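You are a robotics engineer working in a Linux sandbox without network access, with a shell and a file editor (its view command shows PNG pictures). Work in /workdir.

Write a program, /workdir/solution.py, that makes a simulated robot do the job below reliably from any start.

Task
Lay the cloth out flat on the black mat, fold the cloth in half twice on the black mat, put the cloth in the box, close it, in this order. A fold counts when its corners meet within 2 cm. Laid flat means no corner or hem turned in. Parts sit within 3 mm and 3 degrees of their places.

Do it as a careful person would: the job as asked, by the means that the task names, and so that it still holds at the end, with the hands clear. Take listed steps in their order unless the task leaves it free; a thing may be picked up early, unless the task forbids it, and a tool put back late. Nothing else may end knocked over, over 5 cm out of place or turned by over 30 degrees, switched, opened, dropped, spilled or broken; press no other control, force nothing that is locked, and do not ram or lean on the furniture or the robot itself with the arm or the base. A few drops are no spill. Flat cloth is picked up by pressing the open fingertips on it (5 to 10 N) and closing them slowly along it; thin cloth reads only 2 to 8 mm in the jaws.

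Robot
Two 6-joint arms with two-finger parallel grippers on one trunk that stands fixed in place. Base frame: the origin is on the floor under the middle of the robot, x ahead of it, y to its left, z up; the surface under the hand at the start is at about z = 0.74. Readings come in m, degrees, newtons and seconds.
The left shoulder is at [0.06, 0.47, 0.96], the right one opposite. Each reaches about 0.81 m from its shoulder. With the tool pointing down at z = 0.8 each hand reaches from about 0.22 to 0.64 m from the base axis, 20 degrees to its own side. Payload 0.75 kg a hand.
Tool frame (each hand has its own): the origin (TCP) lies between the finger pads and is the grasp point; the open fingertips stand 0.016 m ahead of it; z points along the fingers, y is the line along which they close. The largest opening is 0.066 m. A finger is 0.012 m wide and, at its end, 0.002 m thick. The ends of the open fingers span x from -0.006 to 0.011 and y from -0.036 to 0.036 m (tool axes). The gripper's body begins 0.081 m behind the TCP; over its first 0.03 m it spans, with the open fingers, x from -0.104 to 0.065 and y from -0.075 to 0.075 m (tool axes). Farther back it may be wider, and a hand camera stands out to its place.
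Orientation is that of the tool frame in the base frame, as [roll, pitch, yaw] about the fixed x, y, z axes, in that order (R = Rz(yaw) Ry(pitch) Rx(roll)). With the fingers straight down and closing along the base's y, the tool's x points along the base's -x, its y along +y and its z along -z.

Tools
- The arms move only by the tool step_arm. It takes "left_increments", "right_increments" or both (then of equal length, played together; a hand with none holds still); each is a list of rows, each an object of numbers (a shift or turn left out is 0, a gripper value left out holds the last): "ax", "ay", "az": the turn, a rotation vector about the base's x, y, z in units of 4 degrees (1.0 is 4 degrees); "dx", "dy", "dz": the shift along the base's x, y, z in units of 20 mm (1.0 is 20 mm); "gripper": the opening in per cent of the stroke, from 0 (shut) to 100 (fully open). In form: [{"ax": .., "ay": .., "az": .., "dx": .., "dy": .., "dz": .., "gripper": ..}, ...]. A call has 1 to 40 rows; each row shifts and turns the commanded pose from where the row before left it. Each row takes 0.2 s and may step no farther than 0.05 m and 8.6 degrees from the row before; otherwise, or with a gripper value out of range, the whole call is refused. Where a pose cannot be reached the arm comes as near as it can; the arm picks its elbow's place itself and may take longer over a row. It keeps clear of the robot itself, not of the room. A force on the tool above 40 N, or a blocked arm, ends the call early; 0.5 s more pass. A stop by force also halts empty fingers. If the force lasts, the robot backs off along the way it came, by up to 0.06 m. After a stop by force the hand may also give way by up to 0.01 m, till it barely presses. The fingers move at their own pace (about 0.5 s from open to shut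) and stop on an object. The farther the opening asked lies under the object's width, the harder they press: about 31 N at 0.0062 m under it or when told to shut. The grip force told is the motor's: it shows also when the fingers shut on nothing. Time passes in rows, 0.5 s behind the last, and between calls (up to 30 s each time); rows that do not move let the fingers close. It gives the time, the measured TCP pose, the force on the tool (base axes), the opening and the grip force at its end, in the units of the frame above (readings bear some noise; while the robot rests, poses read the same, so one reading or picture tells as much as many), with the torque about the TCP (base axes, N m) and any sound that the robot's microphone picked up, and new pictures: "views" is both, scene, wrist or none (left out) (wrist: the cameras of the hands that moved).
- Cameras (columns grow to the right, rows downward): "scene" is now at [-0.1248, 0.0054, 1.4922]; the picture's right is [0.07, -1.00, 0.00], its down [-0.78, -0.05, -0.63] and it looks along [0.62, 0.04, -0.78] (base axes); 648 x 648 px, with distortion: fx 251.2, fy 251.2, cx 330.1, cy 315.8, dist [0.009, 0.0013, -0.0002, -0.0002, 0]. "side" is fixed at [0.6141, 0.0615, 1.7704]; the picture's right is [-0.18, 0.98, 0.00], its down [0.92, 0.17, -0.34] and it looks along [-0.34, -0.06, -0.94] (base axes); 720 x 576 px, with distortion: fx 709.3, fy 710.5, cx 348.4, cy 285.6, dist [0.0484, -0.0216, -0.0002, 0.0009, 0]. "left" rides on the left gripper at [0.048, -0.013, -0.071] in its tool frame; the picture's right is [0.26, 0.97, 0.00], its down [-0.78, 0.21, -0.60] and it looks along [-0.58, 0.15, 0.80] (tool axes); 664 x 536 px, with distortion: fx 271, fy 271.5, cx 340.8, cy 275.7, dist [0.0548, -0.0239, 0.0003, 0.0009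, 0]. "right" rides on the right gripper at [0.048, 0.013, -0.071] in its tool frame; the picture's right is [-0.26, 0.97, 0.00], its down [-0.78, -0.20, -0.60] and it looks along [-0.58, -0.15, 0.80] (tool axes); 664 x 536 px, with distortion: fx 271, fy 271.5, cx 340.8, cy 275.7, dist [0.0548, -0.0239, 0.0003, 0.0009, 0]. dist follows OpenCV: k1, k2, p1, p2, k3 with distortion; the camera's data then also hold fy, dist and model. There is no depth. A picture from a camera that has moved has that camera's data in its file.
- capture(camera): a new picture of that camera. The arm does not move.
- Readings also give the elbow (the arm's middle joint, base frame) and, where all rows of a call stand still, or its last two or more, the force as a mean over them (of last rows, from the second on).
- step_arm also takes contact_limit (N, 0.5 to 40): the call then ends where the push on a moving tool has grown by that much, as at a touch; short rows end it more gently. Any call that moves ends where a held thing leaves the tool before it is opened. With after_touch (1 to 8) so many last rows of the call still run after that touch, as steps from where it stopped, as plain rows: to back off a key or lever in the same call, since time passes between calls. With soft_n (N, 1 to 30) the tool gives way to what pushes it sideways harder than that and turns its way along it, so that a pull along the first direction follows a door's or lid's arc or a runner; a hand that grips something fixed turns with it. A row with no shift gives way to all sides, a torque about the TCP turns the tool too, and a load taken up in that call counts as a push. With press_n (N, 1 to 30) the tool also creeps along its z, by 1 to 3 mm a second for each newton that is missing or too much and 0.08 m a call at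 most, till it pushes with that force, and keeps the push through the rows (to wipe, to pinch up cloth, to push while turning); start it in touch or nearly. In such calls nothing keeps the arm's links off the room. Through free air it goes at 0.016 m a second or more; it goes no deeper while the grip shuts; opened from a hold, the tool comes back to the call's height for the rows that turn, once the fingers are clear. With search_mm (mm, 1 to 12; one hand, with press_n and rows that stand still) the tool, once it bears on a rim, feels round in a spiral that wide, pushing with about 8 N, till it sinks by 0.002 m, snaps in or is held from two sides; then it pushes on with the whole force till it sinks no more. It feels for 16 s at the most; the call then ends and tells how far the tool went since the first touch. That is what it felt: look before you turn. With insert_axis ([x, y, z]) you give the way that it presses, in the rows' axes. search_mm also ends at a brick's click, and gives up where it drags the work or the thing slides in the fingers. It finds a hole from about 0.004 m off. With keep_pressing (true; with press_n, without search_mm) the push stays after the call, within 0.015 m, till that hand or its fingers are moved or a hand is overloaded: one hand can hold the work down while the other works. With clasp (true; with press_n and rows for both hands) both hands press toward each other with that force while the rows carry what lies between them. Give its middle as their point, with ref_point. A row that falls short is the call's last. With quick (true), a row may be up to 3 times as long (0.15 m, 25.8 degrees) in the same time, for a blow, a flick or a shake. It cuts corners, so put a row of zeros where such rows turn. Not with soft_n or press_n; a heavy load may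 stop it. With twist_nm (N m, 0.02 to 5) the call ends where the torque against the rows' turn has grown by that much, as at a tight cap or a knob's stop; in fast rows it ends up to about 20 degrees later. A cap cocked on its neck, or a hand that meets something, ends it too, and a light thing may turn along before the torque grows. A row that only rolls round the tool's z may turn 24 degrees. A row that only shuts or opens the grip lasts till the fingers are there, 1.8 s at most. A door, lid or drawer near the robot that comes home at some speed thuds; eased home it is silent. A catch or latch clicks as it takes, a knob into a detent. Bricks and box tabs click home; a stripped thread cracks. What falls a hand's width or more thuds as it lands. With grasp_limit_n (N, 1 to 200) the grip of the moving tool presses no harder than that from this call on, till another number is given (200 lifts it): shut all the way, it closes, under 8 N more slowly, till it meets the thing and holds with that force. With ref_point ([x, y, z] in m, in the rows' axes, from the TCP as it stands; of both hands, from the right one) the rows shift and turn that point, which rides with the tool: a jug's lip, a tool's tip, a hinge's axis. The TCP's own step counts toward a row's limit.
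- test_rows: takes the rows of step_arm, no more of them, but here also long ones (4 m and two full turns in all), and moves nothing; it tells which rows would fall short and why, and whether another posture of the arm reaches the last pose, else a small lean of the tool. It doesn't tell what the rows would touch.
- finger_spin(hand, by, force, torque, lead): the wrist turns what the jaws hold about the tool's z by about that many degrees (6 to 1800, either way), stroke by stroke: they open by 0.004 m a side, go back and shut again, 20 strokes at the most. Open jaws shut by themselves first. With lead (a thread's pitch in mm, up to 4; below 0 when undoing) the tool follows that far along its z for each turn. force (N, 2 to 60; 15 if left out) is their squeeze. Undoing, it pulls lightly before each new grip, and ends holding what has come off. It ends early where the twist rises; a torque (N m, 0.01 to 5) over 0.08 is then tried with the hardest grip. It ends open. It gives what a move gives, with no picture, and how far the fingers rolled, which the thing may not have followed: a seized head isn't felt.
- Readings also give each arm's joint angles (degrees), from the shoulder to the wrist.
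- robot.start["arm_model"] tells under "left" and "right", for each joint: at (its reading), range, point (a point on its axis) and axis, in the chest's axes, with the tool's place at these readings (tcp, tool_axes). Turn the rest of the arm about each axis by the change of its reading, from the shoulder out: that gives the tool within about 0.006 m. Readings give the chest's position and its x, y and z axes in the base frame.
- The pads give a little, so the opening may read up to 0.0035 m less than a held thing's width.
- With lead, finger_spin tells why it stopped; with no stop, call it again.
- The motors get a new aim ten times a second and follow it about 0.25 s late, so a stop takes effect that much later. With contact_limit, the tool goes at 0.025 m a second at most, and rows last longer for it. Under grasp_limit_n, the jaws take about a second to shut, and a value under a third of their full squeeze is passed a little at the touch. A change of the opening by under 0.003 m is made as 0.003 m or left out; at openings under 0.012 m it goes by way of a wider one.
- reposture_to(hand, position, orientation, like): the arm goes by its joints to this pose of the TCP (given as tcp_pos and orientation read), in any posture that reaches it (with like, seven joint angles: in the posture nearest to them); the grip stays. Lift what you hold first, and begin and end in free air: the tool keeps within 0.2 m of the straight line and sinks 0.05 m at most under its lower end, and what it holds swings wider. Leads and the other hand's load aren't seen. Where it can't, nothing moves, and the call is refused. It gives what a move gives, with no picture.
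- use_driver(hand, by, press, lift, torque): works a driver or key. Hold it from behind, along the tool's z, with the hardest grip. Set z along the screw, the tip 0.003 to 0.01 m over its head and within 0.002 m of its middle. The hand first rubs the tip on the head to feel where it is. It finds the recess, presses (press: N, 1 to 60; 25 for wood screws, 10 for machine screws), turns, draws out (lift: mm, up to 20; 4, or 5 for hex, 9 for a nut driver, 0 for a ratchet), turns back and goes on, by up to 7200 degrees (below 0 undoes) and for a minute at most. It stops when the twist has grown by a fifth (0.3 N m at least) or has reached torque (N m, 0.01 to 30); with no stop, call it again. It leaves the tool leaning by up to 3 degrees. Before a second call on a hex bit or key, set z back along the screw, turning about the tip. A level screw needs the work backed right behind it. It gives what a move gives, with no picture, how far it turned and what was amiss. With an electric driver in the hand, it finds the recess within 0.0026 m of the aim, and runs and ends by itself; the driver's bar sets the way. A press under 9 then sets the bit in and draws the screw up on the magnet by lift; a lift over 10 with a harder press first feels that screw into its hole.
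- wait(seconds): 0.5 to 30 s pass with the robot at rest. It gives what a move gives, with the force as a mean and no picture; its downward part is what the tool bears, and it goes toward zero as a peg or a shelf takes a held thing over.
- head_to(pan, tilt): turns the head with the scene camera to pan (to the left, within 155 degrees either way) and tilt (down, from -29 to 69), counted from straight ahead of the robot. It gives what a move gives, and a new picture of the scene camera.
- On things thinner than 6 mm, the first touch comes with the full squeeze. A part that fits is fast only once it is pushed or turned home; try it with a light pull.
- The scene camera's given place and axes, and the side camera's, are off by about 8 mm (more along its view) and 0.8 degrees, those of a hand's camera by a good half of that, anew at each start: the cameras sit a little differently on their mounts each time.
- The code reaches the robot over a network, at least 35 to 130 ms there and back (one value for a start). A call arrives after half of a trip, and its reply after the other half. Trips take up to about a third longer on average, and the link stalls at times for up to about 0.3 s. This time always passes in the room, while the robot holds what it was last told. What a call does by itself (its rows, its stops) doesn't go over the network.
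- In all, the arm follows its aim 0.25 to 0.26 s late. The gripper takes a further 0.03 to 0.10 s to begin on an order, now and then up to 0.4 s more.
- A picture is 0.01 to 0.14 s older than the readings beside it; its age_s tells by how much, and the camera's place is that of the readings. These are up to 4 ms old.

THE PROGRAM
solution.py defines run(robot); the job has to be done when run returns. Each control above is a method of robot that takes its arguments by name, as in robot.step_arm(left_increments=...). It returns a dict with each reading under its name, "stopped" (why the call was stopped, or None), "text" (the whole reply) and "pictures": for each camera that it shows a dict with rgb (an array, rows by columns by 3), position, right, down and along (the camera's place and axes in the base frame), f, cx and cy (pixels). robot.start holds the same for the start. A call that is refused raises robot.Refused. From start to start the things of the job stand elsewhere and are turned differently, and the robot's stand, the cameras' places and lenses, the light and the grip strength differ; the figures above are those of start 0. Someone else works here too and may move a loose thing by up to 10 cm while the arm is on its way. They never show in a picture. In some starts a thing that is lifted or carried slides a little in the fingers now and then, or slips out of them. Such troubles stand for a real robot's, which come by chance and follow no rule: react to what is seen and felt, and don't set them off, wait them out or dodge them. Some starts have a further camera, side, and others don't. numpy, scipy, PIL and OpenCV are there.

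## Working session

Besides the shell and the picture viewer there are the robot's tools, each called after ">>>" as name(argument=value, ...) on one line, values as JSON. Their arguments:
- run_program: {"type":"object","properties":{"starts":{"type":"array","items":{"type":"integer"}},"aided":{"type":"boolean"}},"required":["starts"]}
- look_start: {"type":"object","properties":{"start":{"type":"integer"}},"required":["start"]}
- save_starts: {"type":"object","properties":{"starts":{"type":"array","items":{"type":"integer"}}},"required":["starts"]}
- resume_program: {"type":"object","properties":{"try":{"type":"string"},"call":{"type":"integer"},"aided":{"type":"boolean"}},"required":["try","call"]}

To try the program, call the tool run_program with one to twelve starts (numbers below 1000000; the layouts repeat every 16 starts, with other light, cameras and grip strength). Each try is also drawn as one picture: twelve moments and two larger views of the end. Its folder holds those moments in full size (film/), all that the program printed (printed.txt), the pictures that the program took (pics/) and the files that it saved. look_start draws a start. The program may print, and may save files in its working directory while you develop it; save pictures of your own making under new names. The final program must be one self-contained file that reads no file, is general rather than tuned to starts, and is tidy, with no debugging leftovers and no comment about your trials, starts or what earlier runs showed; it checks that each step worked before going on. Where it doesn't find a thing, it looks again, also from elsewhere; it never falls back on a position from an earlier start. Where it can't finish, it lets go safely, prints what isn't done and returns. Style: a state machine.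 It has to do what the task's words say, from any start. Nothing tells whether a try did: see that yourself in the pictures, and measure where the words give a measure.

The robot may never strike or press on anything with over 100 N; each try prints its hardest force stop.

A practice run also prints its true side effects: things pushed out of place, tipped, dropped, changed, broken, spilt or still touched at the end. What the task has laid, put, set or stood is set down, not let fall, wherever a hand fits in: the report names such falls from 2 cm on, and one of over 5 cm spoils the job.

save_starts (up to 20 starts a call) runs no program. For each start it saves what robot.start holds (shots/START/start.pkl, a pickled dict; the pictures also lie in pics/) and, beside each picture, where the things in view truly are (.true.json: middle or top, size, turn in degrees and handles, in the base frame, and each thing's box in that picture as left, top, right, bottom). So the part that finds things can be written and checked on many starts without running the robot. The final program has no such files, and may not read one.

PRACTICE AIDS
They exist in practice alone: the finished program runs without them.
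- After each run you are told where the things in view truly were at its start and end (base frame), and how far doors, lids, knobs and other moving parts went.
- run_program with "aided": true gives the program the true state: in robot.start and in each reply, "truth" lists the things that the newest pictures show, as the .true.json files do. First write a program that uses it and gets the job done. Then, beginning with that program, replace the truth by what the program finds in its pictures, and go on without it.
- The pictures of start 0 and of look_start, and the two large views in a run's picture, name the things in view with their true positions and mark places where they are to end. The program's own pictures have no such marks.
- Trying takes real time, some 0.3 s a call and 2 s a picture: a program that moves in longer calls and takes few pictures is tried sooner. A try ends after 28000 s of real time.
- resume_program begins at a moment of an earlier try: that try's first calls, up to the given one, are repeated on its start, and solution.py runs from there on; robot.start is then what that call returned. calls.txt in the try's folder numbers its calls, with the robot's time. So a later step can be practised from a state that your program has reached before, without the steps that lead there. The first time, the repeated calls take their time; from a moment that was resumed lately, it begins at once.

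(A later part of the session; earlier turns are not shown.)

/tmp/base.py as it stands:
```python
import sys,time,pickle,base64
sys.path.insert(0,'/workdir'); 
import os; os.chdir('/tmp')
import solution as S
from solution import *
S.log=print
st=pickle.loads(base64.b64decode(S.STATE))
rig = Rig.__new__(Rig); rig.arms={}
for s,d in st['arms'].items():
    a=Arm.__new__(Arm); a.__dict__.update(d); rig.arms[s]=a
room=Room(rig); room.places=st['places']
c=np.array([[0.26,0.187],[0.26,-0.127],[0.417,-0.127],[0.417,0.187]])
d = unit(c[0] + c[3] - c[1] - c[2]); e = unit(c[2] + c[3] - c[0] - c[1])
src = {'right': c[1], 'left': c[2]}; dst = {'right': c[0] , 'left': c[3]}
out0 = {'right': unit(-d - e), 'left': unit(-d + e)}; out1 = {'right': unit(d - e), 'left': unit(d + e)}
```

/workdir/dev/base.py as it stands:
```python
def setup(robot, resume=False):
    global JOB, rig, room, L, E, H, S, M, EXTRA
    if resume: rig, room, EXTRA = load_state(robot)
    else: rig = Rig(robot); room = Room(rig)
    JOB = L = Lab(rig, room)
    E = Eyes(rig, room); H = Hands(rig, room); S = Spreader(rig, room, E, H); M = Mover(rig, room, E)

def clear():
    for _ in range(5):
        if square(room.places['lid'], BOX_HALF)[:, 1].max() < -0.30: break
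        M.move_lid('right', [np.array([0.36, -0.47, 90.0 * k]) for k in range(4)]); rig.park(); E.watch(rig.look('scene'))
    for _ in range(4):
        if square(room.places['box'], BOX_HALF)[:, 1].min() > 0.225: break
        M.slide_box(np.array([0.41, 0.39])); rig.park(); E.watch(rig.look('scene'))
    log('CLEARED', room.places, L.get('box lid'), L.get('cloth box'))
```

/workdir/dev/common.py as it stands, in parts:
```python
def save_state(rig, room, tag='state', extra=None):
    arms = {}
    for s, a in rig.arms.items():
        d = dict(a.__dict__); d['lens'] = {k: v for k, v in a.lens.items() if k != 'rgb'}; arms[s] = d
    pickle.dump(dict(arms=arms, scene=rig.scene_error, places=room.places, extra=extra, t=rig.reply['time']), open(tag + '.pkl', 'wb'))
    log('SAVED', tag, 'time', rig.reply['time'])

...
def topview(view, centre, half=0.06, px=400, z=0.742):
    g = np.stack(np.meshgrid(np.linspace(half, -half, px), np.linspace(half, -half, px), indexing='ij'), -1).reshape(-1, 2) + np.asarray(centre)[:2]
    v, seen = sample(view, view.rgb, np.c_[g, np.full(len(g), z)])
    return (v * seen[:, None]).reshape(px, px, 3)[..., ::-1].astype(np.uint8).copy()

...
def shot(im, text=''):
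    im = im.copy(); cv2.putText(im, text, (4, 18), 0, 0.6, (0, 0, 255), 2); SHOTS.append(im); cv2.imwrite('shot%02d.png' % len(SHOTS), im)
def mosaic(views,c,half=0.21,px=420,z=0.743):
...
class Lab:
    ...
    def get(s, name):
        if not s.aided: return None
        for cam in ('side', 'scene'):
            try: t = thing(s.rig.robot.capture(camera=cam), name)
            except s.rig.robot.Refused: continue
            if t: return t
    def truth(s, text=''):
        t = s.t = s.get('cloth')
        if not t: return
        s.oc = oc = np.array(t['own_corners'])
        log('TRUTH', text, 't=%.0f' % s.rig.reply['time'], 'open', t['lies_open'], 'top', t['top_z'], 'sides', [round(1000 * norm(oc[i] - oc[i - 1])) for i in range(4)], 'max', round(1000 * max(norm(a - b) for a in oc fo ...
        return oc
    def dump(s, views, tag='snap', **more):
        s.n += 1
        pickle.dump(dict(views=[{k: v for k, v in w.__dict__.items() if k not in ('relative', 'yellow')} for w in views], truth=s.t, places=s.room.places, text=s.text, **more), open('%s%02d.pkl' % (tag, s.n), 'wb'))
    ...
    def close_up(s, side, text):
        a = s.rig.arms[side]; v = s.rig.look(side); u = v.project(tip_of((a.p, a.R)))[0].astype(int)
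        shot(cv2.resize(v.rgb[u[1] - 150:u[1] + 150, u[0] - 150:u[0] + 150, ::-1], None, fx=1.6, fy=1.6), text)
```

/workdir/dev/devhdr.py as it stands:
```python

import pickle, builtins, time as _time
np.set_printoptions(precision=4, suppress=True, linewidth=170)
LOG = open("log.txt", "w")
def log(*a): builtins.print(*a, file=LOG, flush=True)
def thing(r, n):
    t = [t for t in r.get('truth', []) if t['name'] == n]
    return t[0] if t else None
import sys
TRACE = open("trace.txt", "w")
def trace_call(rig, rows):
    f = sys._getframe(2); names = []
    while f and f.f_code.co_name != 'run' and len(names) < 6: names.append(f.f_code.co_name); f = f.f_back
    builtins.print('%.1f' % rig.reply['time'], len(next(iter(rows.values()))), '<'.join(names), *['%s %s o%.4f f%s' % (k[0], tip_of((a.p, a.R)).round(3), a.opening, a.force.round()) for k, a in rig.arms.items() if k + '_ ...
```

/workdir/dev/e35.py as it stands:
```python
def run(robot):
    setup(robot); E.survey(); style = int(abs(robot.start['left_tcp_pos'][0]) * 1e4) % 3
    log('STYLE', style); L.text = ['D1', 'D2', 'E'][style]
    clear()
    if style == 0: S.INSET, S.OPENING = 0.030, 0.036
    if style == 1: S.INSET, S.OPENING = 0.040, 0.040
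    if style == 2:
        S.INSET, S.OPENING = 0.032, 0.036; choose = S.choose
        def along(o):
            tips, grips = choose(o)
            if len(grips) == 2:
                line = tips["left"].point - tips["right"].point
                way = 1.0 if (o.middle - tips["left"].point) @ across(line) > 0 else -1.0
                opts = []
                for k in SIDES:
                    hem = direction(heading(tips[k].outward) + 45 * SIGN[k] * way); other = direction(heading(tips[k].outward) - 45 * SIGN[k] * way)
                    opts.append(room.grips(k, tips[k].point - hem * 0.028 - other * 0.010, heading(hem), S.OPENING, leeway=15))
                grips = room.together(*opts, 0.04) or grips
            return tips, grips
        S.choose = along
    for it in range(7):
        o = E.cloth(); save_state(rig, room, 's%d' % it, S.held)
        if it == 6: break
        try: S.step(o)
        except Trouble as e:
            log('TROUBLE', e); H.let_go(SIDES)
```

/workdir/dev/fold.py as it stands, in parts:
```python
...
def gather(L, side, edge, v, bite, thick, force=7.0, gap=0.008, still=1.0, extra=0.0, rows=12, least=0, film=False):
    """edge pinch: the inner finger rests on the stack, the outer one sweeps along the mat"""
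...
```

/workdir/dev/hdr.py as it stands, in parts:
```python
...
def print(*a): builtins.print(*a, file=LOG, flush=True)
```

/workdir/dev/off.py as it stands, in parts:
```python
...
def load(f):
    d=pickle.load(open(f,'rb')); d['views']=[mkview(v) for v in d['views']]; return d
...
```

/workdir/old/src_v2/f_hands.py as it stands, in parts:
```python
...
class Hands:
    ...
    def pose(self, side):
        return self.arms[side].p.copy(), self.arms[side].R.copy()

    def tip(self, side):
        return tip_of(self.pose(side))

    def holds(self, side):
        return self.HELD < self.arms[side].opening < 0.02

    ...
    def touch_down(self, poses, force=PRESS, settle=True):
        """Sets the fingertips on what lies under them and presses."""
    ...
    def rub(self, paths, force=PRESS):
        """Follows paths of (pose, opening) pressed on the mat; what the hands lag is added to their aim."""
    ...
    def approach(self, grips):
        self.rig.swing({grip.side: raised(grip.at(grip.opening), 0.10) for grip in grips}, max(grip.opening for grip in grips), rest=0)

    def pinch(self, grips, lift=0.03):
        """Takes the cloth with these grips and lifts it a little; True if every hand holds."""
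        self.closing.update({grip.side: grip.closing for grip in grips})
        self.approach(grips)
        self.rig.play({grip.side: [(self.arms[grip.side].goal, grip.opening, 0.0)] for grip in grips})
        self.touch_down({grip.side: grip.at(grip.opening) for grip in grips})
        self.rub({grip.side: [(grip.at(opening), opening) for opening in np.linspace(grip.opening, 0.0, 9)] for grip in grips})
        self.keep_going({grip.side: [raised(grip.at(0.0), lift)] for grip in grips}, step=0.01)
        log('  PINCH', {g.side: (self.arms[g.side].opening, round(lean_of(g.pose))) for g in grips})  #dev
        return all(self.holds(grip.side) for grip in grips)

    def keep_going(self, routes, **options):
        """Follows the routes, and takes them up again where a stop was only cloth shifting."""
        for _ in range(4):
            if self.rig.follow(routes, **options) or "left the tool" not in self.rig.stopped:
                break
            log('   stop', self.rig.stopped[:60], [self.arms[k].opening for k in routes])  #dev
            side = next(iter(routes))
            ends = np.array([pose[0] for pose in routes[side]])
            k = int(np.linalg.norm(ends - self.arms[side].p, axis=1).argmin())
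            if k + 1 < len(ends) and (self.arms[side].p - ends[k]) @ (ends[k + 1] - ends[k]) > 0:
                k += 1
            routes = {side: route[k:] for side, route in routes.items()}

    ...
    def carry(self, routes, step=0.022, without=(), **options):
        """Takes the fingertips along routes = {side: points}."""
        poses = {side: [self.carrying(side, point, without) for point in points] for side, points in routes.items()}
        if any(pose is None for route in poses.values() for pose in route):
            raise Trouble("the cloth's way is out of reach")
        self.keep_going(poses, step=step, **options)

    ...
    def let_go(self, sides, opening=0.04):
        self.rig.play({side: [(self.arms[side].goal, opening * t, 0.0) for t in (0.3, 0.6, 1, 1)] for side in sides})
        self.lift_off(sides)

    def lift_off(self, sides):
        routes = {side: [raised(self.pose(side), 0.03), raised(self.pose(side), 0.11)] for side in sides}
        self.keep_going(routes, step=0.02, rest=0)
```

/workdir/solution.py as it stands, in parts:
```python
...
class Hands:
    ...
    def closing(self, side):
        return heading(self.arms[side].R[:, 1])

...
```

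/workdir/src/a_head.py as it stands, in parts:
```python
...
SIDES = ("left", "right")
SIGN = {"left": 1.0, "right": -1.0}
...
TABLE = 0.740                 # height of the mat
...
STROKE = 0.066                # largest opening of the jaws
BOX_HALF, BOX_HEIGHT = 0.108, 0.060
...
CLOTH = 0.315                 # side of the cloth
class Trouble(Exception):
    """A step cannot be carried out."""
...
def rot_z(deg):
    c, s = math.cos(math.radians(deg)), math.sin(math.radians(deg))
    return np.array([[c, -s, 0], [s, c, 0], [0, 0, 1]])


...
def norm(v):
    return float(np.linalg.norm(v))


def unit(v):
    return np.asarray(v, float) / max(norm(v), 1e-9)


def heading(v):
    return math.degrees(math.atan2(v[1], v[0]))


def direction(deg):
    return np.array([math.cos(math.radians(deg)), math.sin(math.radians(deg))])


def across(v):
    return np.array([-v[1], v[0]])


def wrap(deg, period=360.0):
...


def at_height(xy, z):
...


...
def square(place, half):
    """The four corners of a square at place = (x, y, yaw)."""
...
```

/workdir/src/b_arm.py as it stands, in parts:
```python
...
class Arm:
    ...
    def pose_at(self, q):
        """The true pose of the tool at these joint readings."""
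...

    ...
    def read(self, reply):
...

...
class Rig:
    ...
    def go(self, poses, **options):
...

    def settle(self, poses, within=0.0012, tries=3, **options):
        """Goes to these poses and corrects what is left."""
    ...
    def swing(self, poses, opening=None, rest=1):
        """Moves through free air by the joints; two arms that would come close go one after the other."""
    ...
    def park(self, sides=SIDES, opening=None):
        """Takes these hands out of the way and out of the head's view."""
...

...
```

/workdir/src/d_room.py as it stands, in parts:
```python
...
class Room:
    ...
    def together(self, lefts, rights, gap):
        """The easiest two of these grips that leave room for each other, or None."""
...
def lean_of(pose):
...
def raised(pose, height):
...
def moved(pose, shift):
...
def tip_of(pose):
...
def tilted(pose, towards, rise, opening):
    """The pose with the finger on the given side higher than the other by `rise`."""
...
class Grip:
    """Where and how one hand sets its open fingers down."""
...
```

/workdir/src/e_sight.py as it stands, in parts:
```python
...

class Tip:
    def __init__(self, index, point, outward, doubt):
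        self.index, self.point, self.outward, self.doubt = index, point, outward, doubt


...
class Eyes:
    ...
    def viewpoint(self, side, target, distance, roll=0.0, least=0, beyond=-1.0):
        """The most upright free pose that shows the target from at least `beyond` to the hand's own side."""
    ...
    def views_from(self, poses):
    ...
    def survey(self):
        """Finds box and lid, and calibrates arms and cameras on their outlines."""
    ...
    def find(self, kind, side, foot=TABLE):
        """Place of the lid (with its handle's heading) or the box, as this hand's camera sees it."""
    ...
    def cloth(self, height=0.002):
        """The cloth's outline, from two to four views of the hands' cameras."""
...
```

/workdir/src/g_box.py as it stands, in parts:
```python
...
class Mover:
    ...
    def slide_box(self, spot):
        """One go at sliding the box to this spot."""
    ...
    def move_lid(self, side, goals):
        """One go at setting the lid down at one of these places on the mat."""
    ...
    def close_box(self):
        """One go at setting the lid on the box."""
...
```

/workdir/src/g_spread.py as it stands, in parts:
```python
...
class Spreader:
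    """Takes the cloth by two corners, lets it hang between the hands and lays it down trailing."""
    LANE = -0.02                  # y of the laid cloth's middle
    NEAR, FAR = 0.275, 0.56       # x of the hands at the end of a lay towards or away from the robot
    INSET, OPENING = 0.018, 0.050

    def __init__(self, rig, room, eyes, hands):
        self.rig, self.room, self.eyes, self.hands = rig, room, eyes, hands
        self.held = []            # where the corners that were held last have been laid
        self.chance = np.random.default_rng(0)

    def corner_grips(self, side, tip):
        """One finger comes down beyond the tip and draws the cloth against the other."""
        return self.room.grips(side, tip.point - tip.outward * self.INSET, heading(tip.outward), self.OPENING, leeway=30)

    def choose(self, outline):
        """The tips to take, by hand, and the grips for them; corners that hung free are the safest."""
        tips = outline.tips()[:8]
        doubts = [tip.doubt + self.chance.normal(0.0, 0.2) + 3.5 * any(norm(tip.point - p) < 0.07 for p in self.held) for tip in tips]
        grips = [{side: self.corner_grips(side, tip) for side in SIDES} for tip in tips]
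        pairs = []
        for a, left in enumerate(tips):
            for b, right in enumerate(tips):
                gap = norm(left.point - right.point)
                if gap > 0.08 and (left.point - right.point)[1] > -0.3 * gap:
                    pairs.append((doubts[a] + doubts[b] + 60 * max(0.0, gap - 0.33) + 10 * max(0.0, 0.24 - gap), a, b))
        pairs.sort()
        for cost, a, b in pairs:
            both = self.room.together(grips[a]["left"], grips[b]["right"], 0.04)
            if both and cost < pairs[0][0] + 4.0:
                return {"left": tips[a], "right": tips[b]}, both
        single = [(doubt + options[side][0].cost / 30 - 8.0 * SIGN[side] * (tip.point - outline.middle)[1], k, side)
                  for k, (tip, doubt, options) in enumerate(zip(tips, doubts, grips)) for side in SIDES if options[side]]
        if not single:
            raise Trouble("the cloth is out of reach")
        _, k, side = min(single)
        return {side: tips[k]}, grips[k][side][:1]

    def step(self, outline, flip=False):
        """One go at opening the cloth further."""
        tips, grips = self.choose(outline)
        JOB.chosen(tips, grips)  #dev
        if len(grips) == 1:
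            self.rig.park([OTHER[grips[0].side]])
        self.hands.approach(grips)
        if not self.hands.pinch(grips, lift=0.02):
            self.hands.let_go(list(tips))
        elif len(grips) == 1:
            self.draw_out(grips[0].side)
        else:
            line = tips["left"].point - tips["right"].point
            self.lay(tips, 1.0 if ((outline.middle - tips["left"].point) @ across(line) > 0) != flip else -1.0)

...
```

```bash
cd /workdir; cp -r src old/src_v3; python3 - <<'P'
p='src/f_hands.py'; s=open(p).read()
a=s.index('    def pinch(self'); b=s.index('    def keep_going(')
s=s[:a]+'''    def gather(self, grips, lift):
        """From over their places, shuts the fingers on the cloth and lifts it."""
        self.touch_down({grip.side: grip.pose for grip in grips})
        self.rub({grip.side: [(grip.pose, opening) for opening in np.linspace(grip.opening, 0.0, 9)] for grip in grips})
        self.keep_going({grip.side: [raised(grip.pose, lift)] for grip in grips}, step=0.01)
        log('  PINCH', {g.side: (self.arms[g.side].opening, round(lean_of(g.pose))) for g in grips})  #dev

    def pinch(self, grips, lift=0.014, tries=1):
        """Takes the cloth with these grips; a hand that misses tries again. True if every hand holds."""
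        for attempt in range(tries):
            if attempt:
                self.rig.go({grip.side: raised(grip.pose, 0.02) for grip in grips}, opening=max(grip.opening for grip in grips), rest=3)
            self.gather(grips, lift)
            grips = [grip for grip in grips if not self.holds(grip.side)]
            if not grips:
                return True
        return False

    def drag(self, poses, shifts, force, openings=(None, None)):
        """Draws the pressed fingertips along."""
        count = max(4, math.ceil(max(map(norm, shifts.values())) / 0.006))
        self.rub({side: [(moved(poses[side], shift * t), openings[0] and openings[0] + (openings[1] - openings[0]) * t)
                         for t in np.linspace(0, 1, count + 1)] for side, shift in shifts.items()}, force)

    def skim(self, routes, step=0.006):
        """Follows routes close over the mat in short goes, so that no error of height builds up."""
        for k in range(1, len(next(iter(routes.values())))):
            count = math.ceil(max(norm(route[k][0] - route[k - 1][0]) for route in routes.values()) / (3 * step))
            for t in np.arange(1, count + 1) / count:
                self.rig.go({side: (route[k - 1][0] + (route[k][0] - route[k - 1][0]) * t, route[k][1]) for side, route in routes.items()},
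                            step=step, rest=0)

'''+s[b:]
open(p,'w').write(s)

p='src/e_sight.py'; s=open(p).read()
s=s.replace('''

class Tip:''','''

class Square:
    """An outline measured as a four-sided shape."""

    def __init__(self, outline):
        self.corners = corners = outline.corners()
        self.middle = corners.mean(0)
        self.sides = np.linalg.norm(np.roll(corners, -1, axis=0) - corners, axis=1)         # near, right, far, left
        self.outward = np.array([unit(unit(c - a) + unit(c - b)) for a, c, b in zip(np.roll(corners, 1, axis=0), corners, np.roll(corners, -1, axis=0))])
        self.skew = abs(norm(corners[0] - corners[2]) - norm(corners[1] - corners[3]))
        self.share = outline.area / CLOTH ** 2
        self.blunt = np.array([np.linalg.norm(outline.rim - corner, axis=1).min() for corner in corners])
        ring = corners.astype(np.float32)
        inner = outline.rim[np.linalg.norm(outline.rim[:, None] - corners, axis=2).min(1) > 0.05]
        self.ragged = max((abs(cv2.pointPolygonTest(ring, tuple(map(float, point)), True)) for point in inner[::2]), default=1.0)
        log('SQUARE', (self.sides * 1000).round(), 'skew %.0f share %.3f ragged %.0f' % (self.skew * 1000, self.share, self.ragged * 1000), 'blunt', (self.blunt * 1000).round())  #dev


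class Tip:''')
open(p,'w').write(s)

p='src/g_spread.py'; s=open(p).read()
s=s.replace("LANE = -0.02 ","LANE = -0.005")
s=s.replace('def step(self, outline, flip=False):','def step(self, outline):').replace("1.0 if ((outline.middle - tips[\"left\"].point) @ across(line) > 0) != flip else -1.0","1.0 if (outline.middle - tips[\"left\"].point) @ across(line) > 0 else -1.0")
s=s.replace('''        doubts = [tip.doubt + self.chance.normal(0.0, 0.2) + 3.5 * any(norm(tip.point - p) < 0.07 for p in self.held) for tip in tips]''',
'''        wide = outline.area > 0.6 * CLOTH ** 2
        doubts = [tip.doubt + self.chance.normal(0.0, 0.2) + (2.0 if wide else 3.5) * any(norm(tip.point - p) < 0.07 for p in self.held) for tip in tips]''')
s=s.replace('''                    pairs.append((doubts[a] + doubts[b] + 60 * max(0.0, gap - 0.33) + 10 * max(0.0, 0.24 - gap), a, b))''',
'''                    short = 50 * max(0.0, 0.29 - gap) if wide else 10 * max(0.0, 0.24 - gap)
                    pairs.append((doubts[a] + doubts[b] + 60 * max(0.0, gap - 0.33) + short, a, b))''')
s+='''
    def comb(self, square, indices):
        """Strokes tips that stand up or lie over the cloth outwards, with a finger that barely clears it."""
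        hands, routes = self.hands, {}
        for k in indices:
            side, out = square_side(k), square.outward[k]
            grips = self.room.grips(side, square.corners[k] + out * 0.020, heading(out), 0.03, leeway=15)
            if grips:
                end = raised(tilted(grips[0].pose, out, 0.006, 0.03), self.COMB)
                routes[side] = [moved(end, -out * 0.06), end]
        if routes:
            hands.approach([Grip(side, route[0], None, 0.03, 0.0) for side, route in routes.items()])
            self.rig.settle({side: route[0] for side, route in routes.items()}, step=0.012, tries=2)
            JOB.tips('comb', routes)  #dev
            hands.skim(routes)
            JOB.tips('combed', routes)  #dev
            hands.lift_off(list(routes))

    def untuck(self, square, indices):
        """Presses tips that curl under from outside onto the mat and draws them out."""
        hands, routes, shifts = self.hands, {}, {}
        for k in indices:
            side, out = square_side(k), square.outward[k]
            grips = self.room.grips(side, square.corners[k] - out * (square.blunt[k] + self.TUCK), heading(out), 0.0, leeway=15)
            if grips:
                routes[side] = [raised(moved(grips[0].pose, out * back), height) for back, height in self.SLOPE]
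                shifts[side] = out * (square.blunt[k] + self.TUCK)
        if routes:
            hands.approach([Grip(side, route[0], None, 0.0, 0.0) for side, route in routes.items()])
            self.rig.settle({side: route[0] for side, route in routes.items()}, step=0.012, tries=2)
            JOB.tips('untuck', routes)  #dev
            hands.skim(routes, 0.004)
            poses = {side: route[-1] for side, route in routes.items()}
            hands.touch_down(poses, 5.0, settle=False)
            JOB.tips('pressed', routes)  #dev
            hands.drag(poses, shifts, 5.0)
            hands.lift_off(list(routes))


def square_side(corner):
    """The hand for a corner: near left, near right, far right or far left."""
    return "left" if corner in (0, 3) else "right"
'''
s=s.replace("    INSET, OPENING = 0.018, 0.050\n","    INSET, OPENING = 0.018, 0.050\n    COMB, TUCK, SLOPE = 0.004, 0.004, ((0.024, 0.010), (0.008, 0.007), (0.0, 0.002))\n")
open(p,'w').write(s)
P
cat > src/h_fold.py <<'P'


# ---------------------------------------------------------------- folding

class Folder:
    """Folds by lifting the fold line and laying the two halves down together, their corners trailing."""
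    HANG = 0.92               # height of the fingertips while the halves hang free
    FIRST, SECOND, TRAVEL, RETREAT = 0.056, 0.036, 0.18, 0.022

    def __init__(self, rig, room, hands):
        self.rig, self.room, self.hands = rig, room, hands

    def lay(self, start, way, travel, line):
        """Carries the held fold line to `start`, turns it to the heading `line` and lays it down along `way`."""
        hands = self.hands
        tips = {side: hands.tip(side)[:2] for side in SIDES}
        middle = (tips["left"] + tips["right"]) / 2
        twist = wrap(line - heading(tips["left"] - tips["right"]))
        course = [(middle, 0.80, 0.0), (middle, self.HANG, 0.0), (start, self.HANG, twist)]
        course += [(start + way * gone, z, twist) for gone, z in ((0.02, 0.878), (0.14, 0.785), (travel - 0.015, 0.762), (travel, 0.753))]
        hands.carry({side: [(at_height(point, z) + rot_z(angle) @ at_height(tips[side] - middle, 0.0), hands.closing(side) + angle)
                            for point, z, angle in course] for side in SIDES}, step=0.015, rest=2)
        JOB.truth('laid %s' % [self.rig.arms[k].opening for k in SIDES])  #dev
        hands.let_go(SIDES, 0.04)

    def once(self, square):
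        """Folds the flat cloth across the middle of its left and right hems; False if it was not picked up."""
        corners = square.corners
        middles = {"left": (corners[0] + corners[3]) / 2, "right": (corners[1] + corners[2]) / 2}
        line = unit(middles["left"] - middles["right"])
        grips = self.room.together(*[self.room.grips(side, middles[side] - SIGN[side] * line * 0.010, heading(across(line)), self.FIRST)
                                     for side in SIDES], 0.04)
        if not grips:
            raise Trouble("the hems are out of reach")
        self.hands.approach(grips)
        if not self.hands.pinch(grips, tries=3):
            self.hands.let_go(SIDES)
            return False
        self.lay(np.array([0.228, -0.02]), direction(0.0), 0.205, 90.0)
        return True

    def twice(self, outline, square):
        """Folds the strip across the middle of its hems, which are near, and of its folded edge.

        A pinch takes only the upper layer, so one hand draws that back for the other to take the hem under it.
        """
        rig, room, hands = self.rig, self.room, self.hands
        along = unit(square.corners[0] + square.corners[3] - square.corners[1] - square.corners[2])
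        line = -across(along)
        depths = (outline.rim[np.abs((outline.rim - square.middle) @ along) < 0.025] - square.middle) @ line
        hem, fold = (square.middle + line * np.median(part) for part in (depths[depths < 0], depths[depths > 0]))
        grips = room.together(room.grips("left", hem + line * 0.001, heading(along), self.SECOND),
                              room.grips("right", fold - line * 0.003, heading(along), self.SECOND), 0.014)
        if not grips:
            raise Trouble("the folded cloth is out of reach")
        left, right = grips
        log('GRIPS2', [(round(g.closing), round(lean_of(g.pose))) for g in grips])  #dev
        rig.park(["left"])
        pressing = {"right": moved(right.pose, -line * (self.RETREAT + 0.008))}
        hands.approach([Grip("right", pressing["right"], None, right.opening, 0.0)])
        hands.touch_down(pressing, 5.0)
        hands.drag(pressing, {"right": line * self.RETREAT}, 5.0)
        JOB.truth('retreat')  #dev
        rig.swing({"left": raised(moved(left.pose, along * 0.04 - line * 0.02), 0.10)}, left.opening, rest=0)
        rig.go({"left": raised(left.pose, 0.03)}, rest=0)
        JOB.close_up('left', 'hem')  #dev
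        held = hands.pinch([left], lift=0.006, tries=3)
        hands.keep_going({"right": [raised(hands.pose("right"), 0.014), raised(right.pose, 0.016)]}, step=0.008, rest=0)
        if not (held and hands.pinch([right], tries=3)):
            hands.let_go(SIDES)
            return False
        JOB.truth('held')  #dev
        self.lay(np.array([(hem[0] + fold[0]) / 2, 0.10]), direction(-90.0), self.TRAVEL, 180.0)
        return True

    def corner_grip(self, square, inset):
        """The left hand's grip, wide open, across the corner where the four corners of the cloth lie."""
        out = square.outward[0]
        grips = self.room.grips("left", square.corners[0] - out * inset, heading(across(out)), STROKE, leeway=15)
        if not grips:
            raise Trouble("the folded cloth is out of reach")
        self.rig.park(["right"])
        self.hands.approach(grips[:1])
        return grips[0]

    def herd(self, square):
        """Pushes the four corners together from both sides."""
        grip = self.corner_grip(square, 0.024)
        self.hands.touch_down({"left": grip.pose}, 5.0)
        self.hands.drag({"left": grip.pose}, {"left": np.zeros(2)}, 5.0, (STROKE, 0.022))
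        self.hands.let_go(["left"], 0.045)

    def stow(self, square):
        """Lifts the folded cloth by its four corners and lays it along a diagonal of the box; False if it was not picked up."""
        hands, out, box = self.hands, square.outward[0], self.room.places["box"]
        if not hands.pinch([self.corner_grip(square, 0.024)]):
            hands.let_go(["left"])
            return False
        length = CLOTH / math.sqrt(2) - 0.02
        way = max((direction(box[2] + 45.0 + 90.0 * k) for k in range(4)), key=lambda way: way @ out)
        floor, high = TABLE + 0.004, TABLE + BOX_HEIGHT + length + 0.03
        here, first = hands.tip("left")[:2], hands.closing("left")
        last = first + wrap(heading(way) - heading(out))
        hands.carry({"left": [(at_height(here - out * back, z), first) for back, z in ((0.02, 0.83), (0.09, 0.93), (0.10, high))]
                     + [(at_height(box[:2] - way * 0.07, z), last) for z in (high, floor + length + 0.01)]}, step=0.015, rest=3)
        JOB.truth('over %s' % self.rig.arms['left'].opening)  #dev
        hands.carry({"left": [(at_height(box[:2] + way * gone, floor + z), last) for gone, z in
                              ((-0.05, length - 0.025), (0.02, 0.11), (0.07, 0.045), (0.085, 0.008))]}, step=0.012, without=("box",))
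        hands.let_go(["left"], 0.02)
        return True
P
cat >> dev/common.py <<'P'

def _tips(s, text, routes):
    s.truth(text + ' ' + str({k: tip_of(s.rig.arms[k].pose_at(s.rig.arms[k].q)).round(4).tolist() for k in routes}))
    for k in routes: s.close_up(k, text)
Lab.tips = _tips
def corner_report(o, sq, text):
    if not JOB.t: return
    rows = []
    for k in range(4):
        i = int(np.linalg.norm(JOB.oc[:, :2] - sq.corners[k], axis=1).argmin()); d = sq.corners[k] - JOB.oc[i, :2]
        rows.append('k%d=c%d in%.0f lat%.0f z%.0f b%.0f' % (k, i, 1000 * d @ sq.outward[k], 1000 * d @ across(sq.outward[k]), 1000 * (JOB.oc[i, 2] - TABLE), 1000 * sq.blunt[k]))
    log('CORNERS', text, ' | '.join(rows))
    ims = [mosaic(o.views, p - u * 0.025, 0.05, 240)[0] for p, u in zip(sq.corners, sq.outward)]
    shot(np.vstack([np.hstack([ims[3], ims[2]]), np.hstack([ims[0], ims[1]])]), text)
P
sed -i 's/global JOB, rig, room, L, E, H, S, M, EXTRA/global JOB, rig, room, L, E, H, S, M, F, EXTRA/; s/M = Mover(rig, room, E)$/M = Mover(rig, room, E); F = Folder(rig, room, H)/' dev/base.py
cat > dev/e37.py <<'P'
import traceback
def guard(f, *a):
    try: return f(*a)
    except Trouble as e:
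        log('TROUBLE', f.__name__, e); H.let_go(SIDES)

def look(text):
    L.text = text; o = E.cloth(); sq = Square(o); return o, sq

def cloth_part(rnd):
    for it in range(7):
        o, sq = look('%.0f/%.0f' % (S.INSET * 1000, S.OPENING * 1000))
        if sq.share > 0.88 and sq.sides.min() > 0.29: break
        if it == 6: return
        guard(S.step, o)
    save_state(rig, room, 'sq', S.held); corner_report(o, sq, 'laid')
    S.TUCK = rnd.choice([0.001, 0.005, 0.009]); log('TUCK', S.TUCK)
    def true_state(k):
        i = int(np.linalg.norm(L.oc[:, :2] - sq.corners[k], axis=1).argmin()); return norm(sq.corners[k] - L.oc[i, :2]), L.oc[i, 2] - TABLE
    for rnd_ in range(2):
        did = False
        for pair in ((0, 1), (2, 3)):
            ks = [k for k in pair if true_state(k)[0] > 0.008 and true_state(k)[1] < 0.0025]
            if ks: guard(S.untuck, sq, ks); did = True
        if did: o, sq = look('untucked'); corner_report(o, sq, 'untucked')
        did = False
        for pair in ((0, 1), (2, 3)):
            ks = [k for k in pair if true_state(k)[0] > 0.008 and true_state(k)[1] >= 0.0025]
            if ks: guard(S.comb, sq, ks); did = True
        if did: o, sq = look('combed'); corner_report(o, sq, 'combed')
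    save_state(rig, room, 'flat')
    if not guard(F.once, sq): return
    o, sq = look('fold1'); save_state(rig, room, 'f1')
    F.SECOND = rnd.choice([0.036, 0.052]); log('SECOND', F.SECOND)
    if sq.share > 0.62 or not guard(F.twice, o, sq): return
    o, sq = look('fold2'); save_state(rig, room, 'f2')
    guard(F.herd, sq); o, sq = look('herded')
    E.find('box', 'left'); guard(F.stow, sq); L.truth('stowed')
    v = E.views_from({'left': E.viewpoint('left', at_height(room.places['box'], TABLE), 0.33)}); L.dump(v); shot(topview(v[0], room.places['box'], 0.16, 480, 0.75), 'box')

def run(robot):
    setup(robot); E.survey(); rnd = np.random.default_rng(int(abs(robot.start['left_tcp_pos'][0]) * 1e4)); home = room.places['box'].copy()
    S.INSET, S.OPENING = [(0.018, 0.05), (0.010, 0.044), (0.004, 0.040)][rnd.integers(3)]; log('STYLE', S.INSET, S.OPENING)
    clear()
    try: cloth_part(rnd)
    except Exception: log(traceback.format_exc()); H.let_go(SIDES)
    if not hasattr(L, 'stowed') and L.t and L.t['middle'][1] < 0.25: return
    rig.park(); save_state(rig, room, 'stowed')
    if norm(home[:2] - room.places['box'][:2]) > 0.02: M.slide_box(home[:2])
    M.move_lid('right', [np.array([0.305, -0.06, y]) for y in (90.0, -90.0)])
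    M.close_box()
    rig.park(); log('END', L.get('box lid'), L.get('cloth box')); L.truth('end')
P
grep -o "{'name': 'cloth'.*" runs/05*/log.txt | head -1 | cut -c1-300; python3 - <<'P'
import pickle
print(pickle.load(open('/workdir/runs/057_start6/snap02.pkl','rb'))['truth'])
P
```

```text
{'name': 'cloth', 'centre': [0.327, -0.02, 0.745], 'corners': [[0.501, -0.012, 0.741], [0.256, 0.178, 0.741], [0.244, -0.14, 0.741], [0.255, -0.199, 0.749]], 'top_z': 0.769, 'own_corners': [[0.256, 0.178, 0.741], [0.501, -0.012, 0.741], [0.244, -0.14, 0.741], [0.412, -0.037, 0.747]], 'lies_open': 0.55}
```

```bash
cd /workdir && ls && ls src dev && wc -l src/*.py && cat dev/mk.sh dev/mkr.sh && cat dev/e37.py
```

```text
__pycache__
dev
log.txt
old
pics
runs
shots
solution.py
src
start0
view
dev:
_state.py
base.py
cal1.py
cal2.py
cal3.py
common.py
cyc.py
devhdr.py
e1.py
e10.py
e11.py
e12.py
e13.py
e14.py
e15.py
e16.py
e17.py
e18.py
e19.py
e2.py
e20.py
e21.py
e22.py
e23.py
e24.py
e25.py
e26.py
e27.py
e28.py
e29.py
e3.py
e30.py
e31.py
e32.py
e33.py
e34.py
e35.py
e36.py
e37.py
e4.py
e5.py
e6.py
e7.py
e8.py
e9.py
fold.py
fr.py
fr2.py
hdr.py
iron.py
kin.py
lab.py
lg
lib0.py
mk.sh
mkr.sh
mont.py
obs.py
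off.py
s.py
sh.py
sh2.py
sh3.py
t.py
t_cal.py
t_col.py
t_handle.py
t_model.py
t_reach.py
u.py
v.py
w.py
x.py
y.py
z.py

src:
a_head.py
b_arm.py
c_rigid.py
d_room.py
e_sight.py
f_hands.py
g_box.py
g_spread.py
h_fold.py
   93 src/a_head.py
  346 src/b_arm.py
  207 src/c_rigid.py
  147 src/d_room.py
  248 src/e_sight.py
  147 src/f_hands.py
  117 src/g_box.py
  133 src/g_spread.py
  110 src/h_fold.py
 1548 total
#!/bin/bash
cd /workdir; cat src/[a-y]_*.py dev/devhdr.py dev/common.py "$@" > solution.py; python3 -m py_compile solution.py && echo built
#!/bin/bash
# mkr.sh RUN TAG files...
cd /workdir; run=$1; tag=$2; shift; shift
python3 - <<P
import base64,pickle,re
b=open('runs/$run/$tag.pkl','rb').read(); t=pickle.loads(b)['t']
open('dev/_state.py','w').write('STATE=%r\n'%base64.b64encode(b).decode())
print('time',t)
for l in open('runs/$run/calls.txt'):
    if re.search(r'\b%s\b'%re.escape('%.1f'%t),l[:60]): print(l[:100].rstrip())
P
dev/mk.sh dev/_state.py "$@"
import traceback
def guard(f, *a):
    try: return f(*a)
    except Trouble as e:
        log('TROUBLE', f.__name__, e); H.let_go(SIDES)

def look(text):
    L.text = text; o = E.cloth(); sq = Square(o); return o, sq

def cloth_part(rnd):
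    for it in range(7):
        o, sq = look('%.0f/%.0f' % (S.INSET * 1000, S.OPENING * 1000))
        if sq.share > 0.88 and sq.sides.min() > 0.29: break
        if it == 6: return
        guard(S.step, o)
    save_state(rig, room, 'sq', S.held); corner_report(o, sq, 'laid')
    S.TUCK = rnd.choice([0.001, 0.005, 0.009]); log('TUCK', S.TUCK)
    def true_state(k):
        i = int(np.linalg.norm(L.oc[:, :2] - sq.corners[k], axis=1).argmin()); return norm(sq.corners[k] - L.oc[i, :2]), L.oc[i, 2] - TABLE
    for rnd_ in range(2):
        did = False
        for pair in ((0, 1), (2, 3)):
            ks = [k for k in pair if true_state(k)[0] > 0.008 and true_state(k)[1] < 0.0025]
            if ks: guard(S.untuck, sq, ks); did = True
        if did: o, sq = look('untucked'); corner_report(o, sq, 'untucked')
        did = False
        for pair in ((0, 1), (2, 3)):
            ks = [k for k in pair if true_state(k)[0] > 0.008 and true_state(k)[1] >= 0.0025]
            if ks: guard(S.comb, sq, ks); did = True
        if did: o, sq = look('combed'); corner_report(o, sq, 'combed')
    save_state(rig, room, 'flat')
    if not guard(F.once, sq): return
    o, sq = look('fold1'); save_state(rig, room, 'f1')
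    F.SECOND = rnd.choice([0.036, 0.052]); log('SECOND', F.SECOND)
    if sq.share > 0.62 or not guard(F.twice, o, sq): return
    o, sq = look('fold2'); save_state(rig, room, 'f2')
    guard(F.herd, sq); o, sq = look('herded')
    E.find('box', 'left'); guard(F.stow, sq); L.truth('stowed')
    v = E.views_from({'left': E.viewpoint('left', at_height(room.places['box'], TABLE), 0.33)}); L.dump(v); shot(topview(v[0], room.places['box'], 0.16, 480, 0.75), 'box')

def run(robot):
    setup(robot); E.survey(); rnd = np.random.default_rng(int(abs(robot.start['left_tcp_pos'][0]) * 1e4)); home = room.places['box'].copy()
    S.INSET, S.OPENING = [(0.018, 0.05), (0.010, 0.044), (0.004, 0.040)][rnd.integers(3)]; log('STYLE', S.INSET, S.OPENING)
    clear()
    try: cloth_part(rnd)
    except Exception: log(traceback.format_exc()); H.let_go(SIDES)
    if not hasattr(L, 'stowed') and L.t and L.t['middle'][1] < 0.25: return
    rig.park(); save_state(rig, room, 'stowed')
    if norm(home[:2] - room.places['box'][:2]) > 0.02: M.slide_box(home[:2])
    M.move_lid('right', [np.array([0.305, -0.06, y]) for y in (90.0, -90.0)])
    M.close_box()
    rig.park(); log('END', L.get('box lid'), L.get('cloth box')); L.truth('end')
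```

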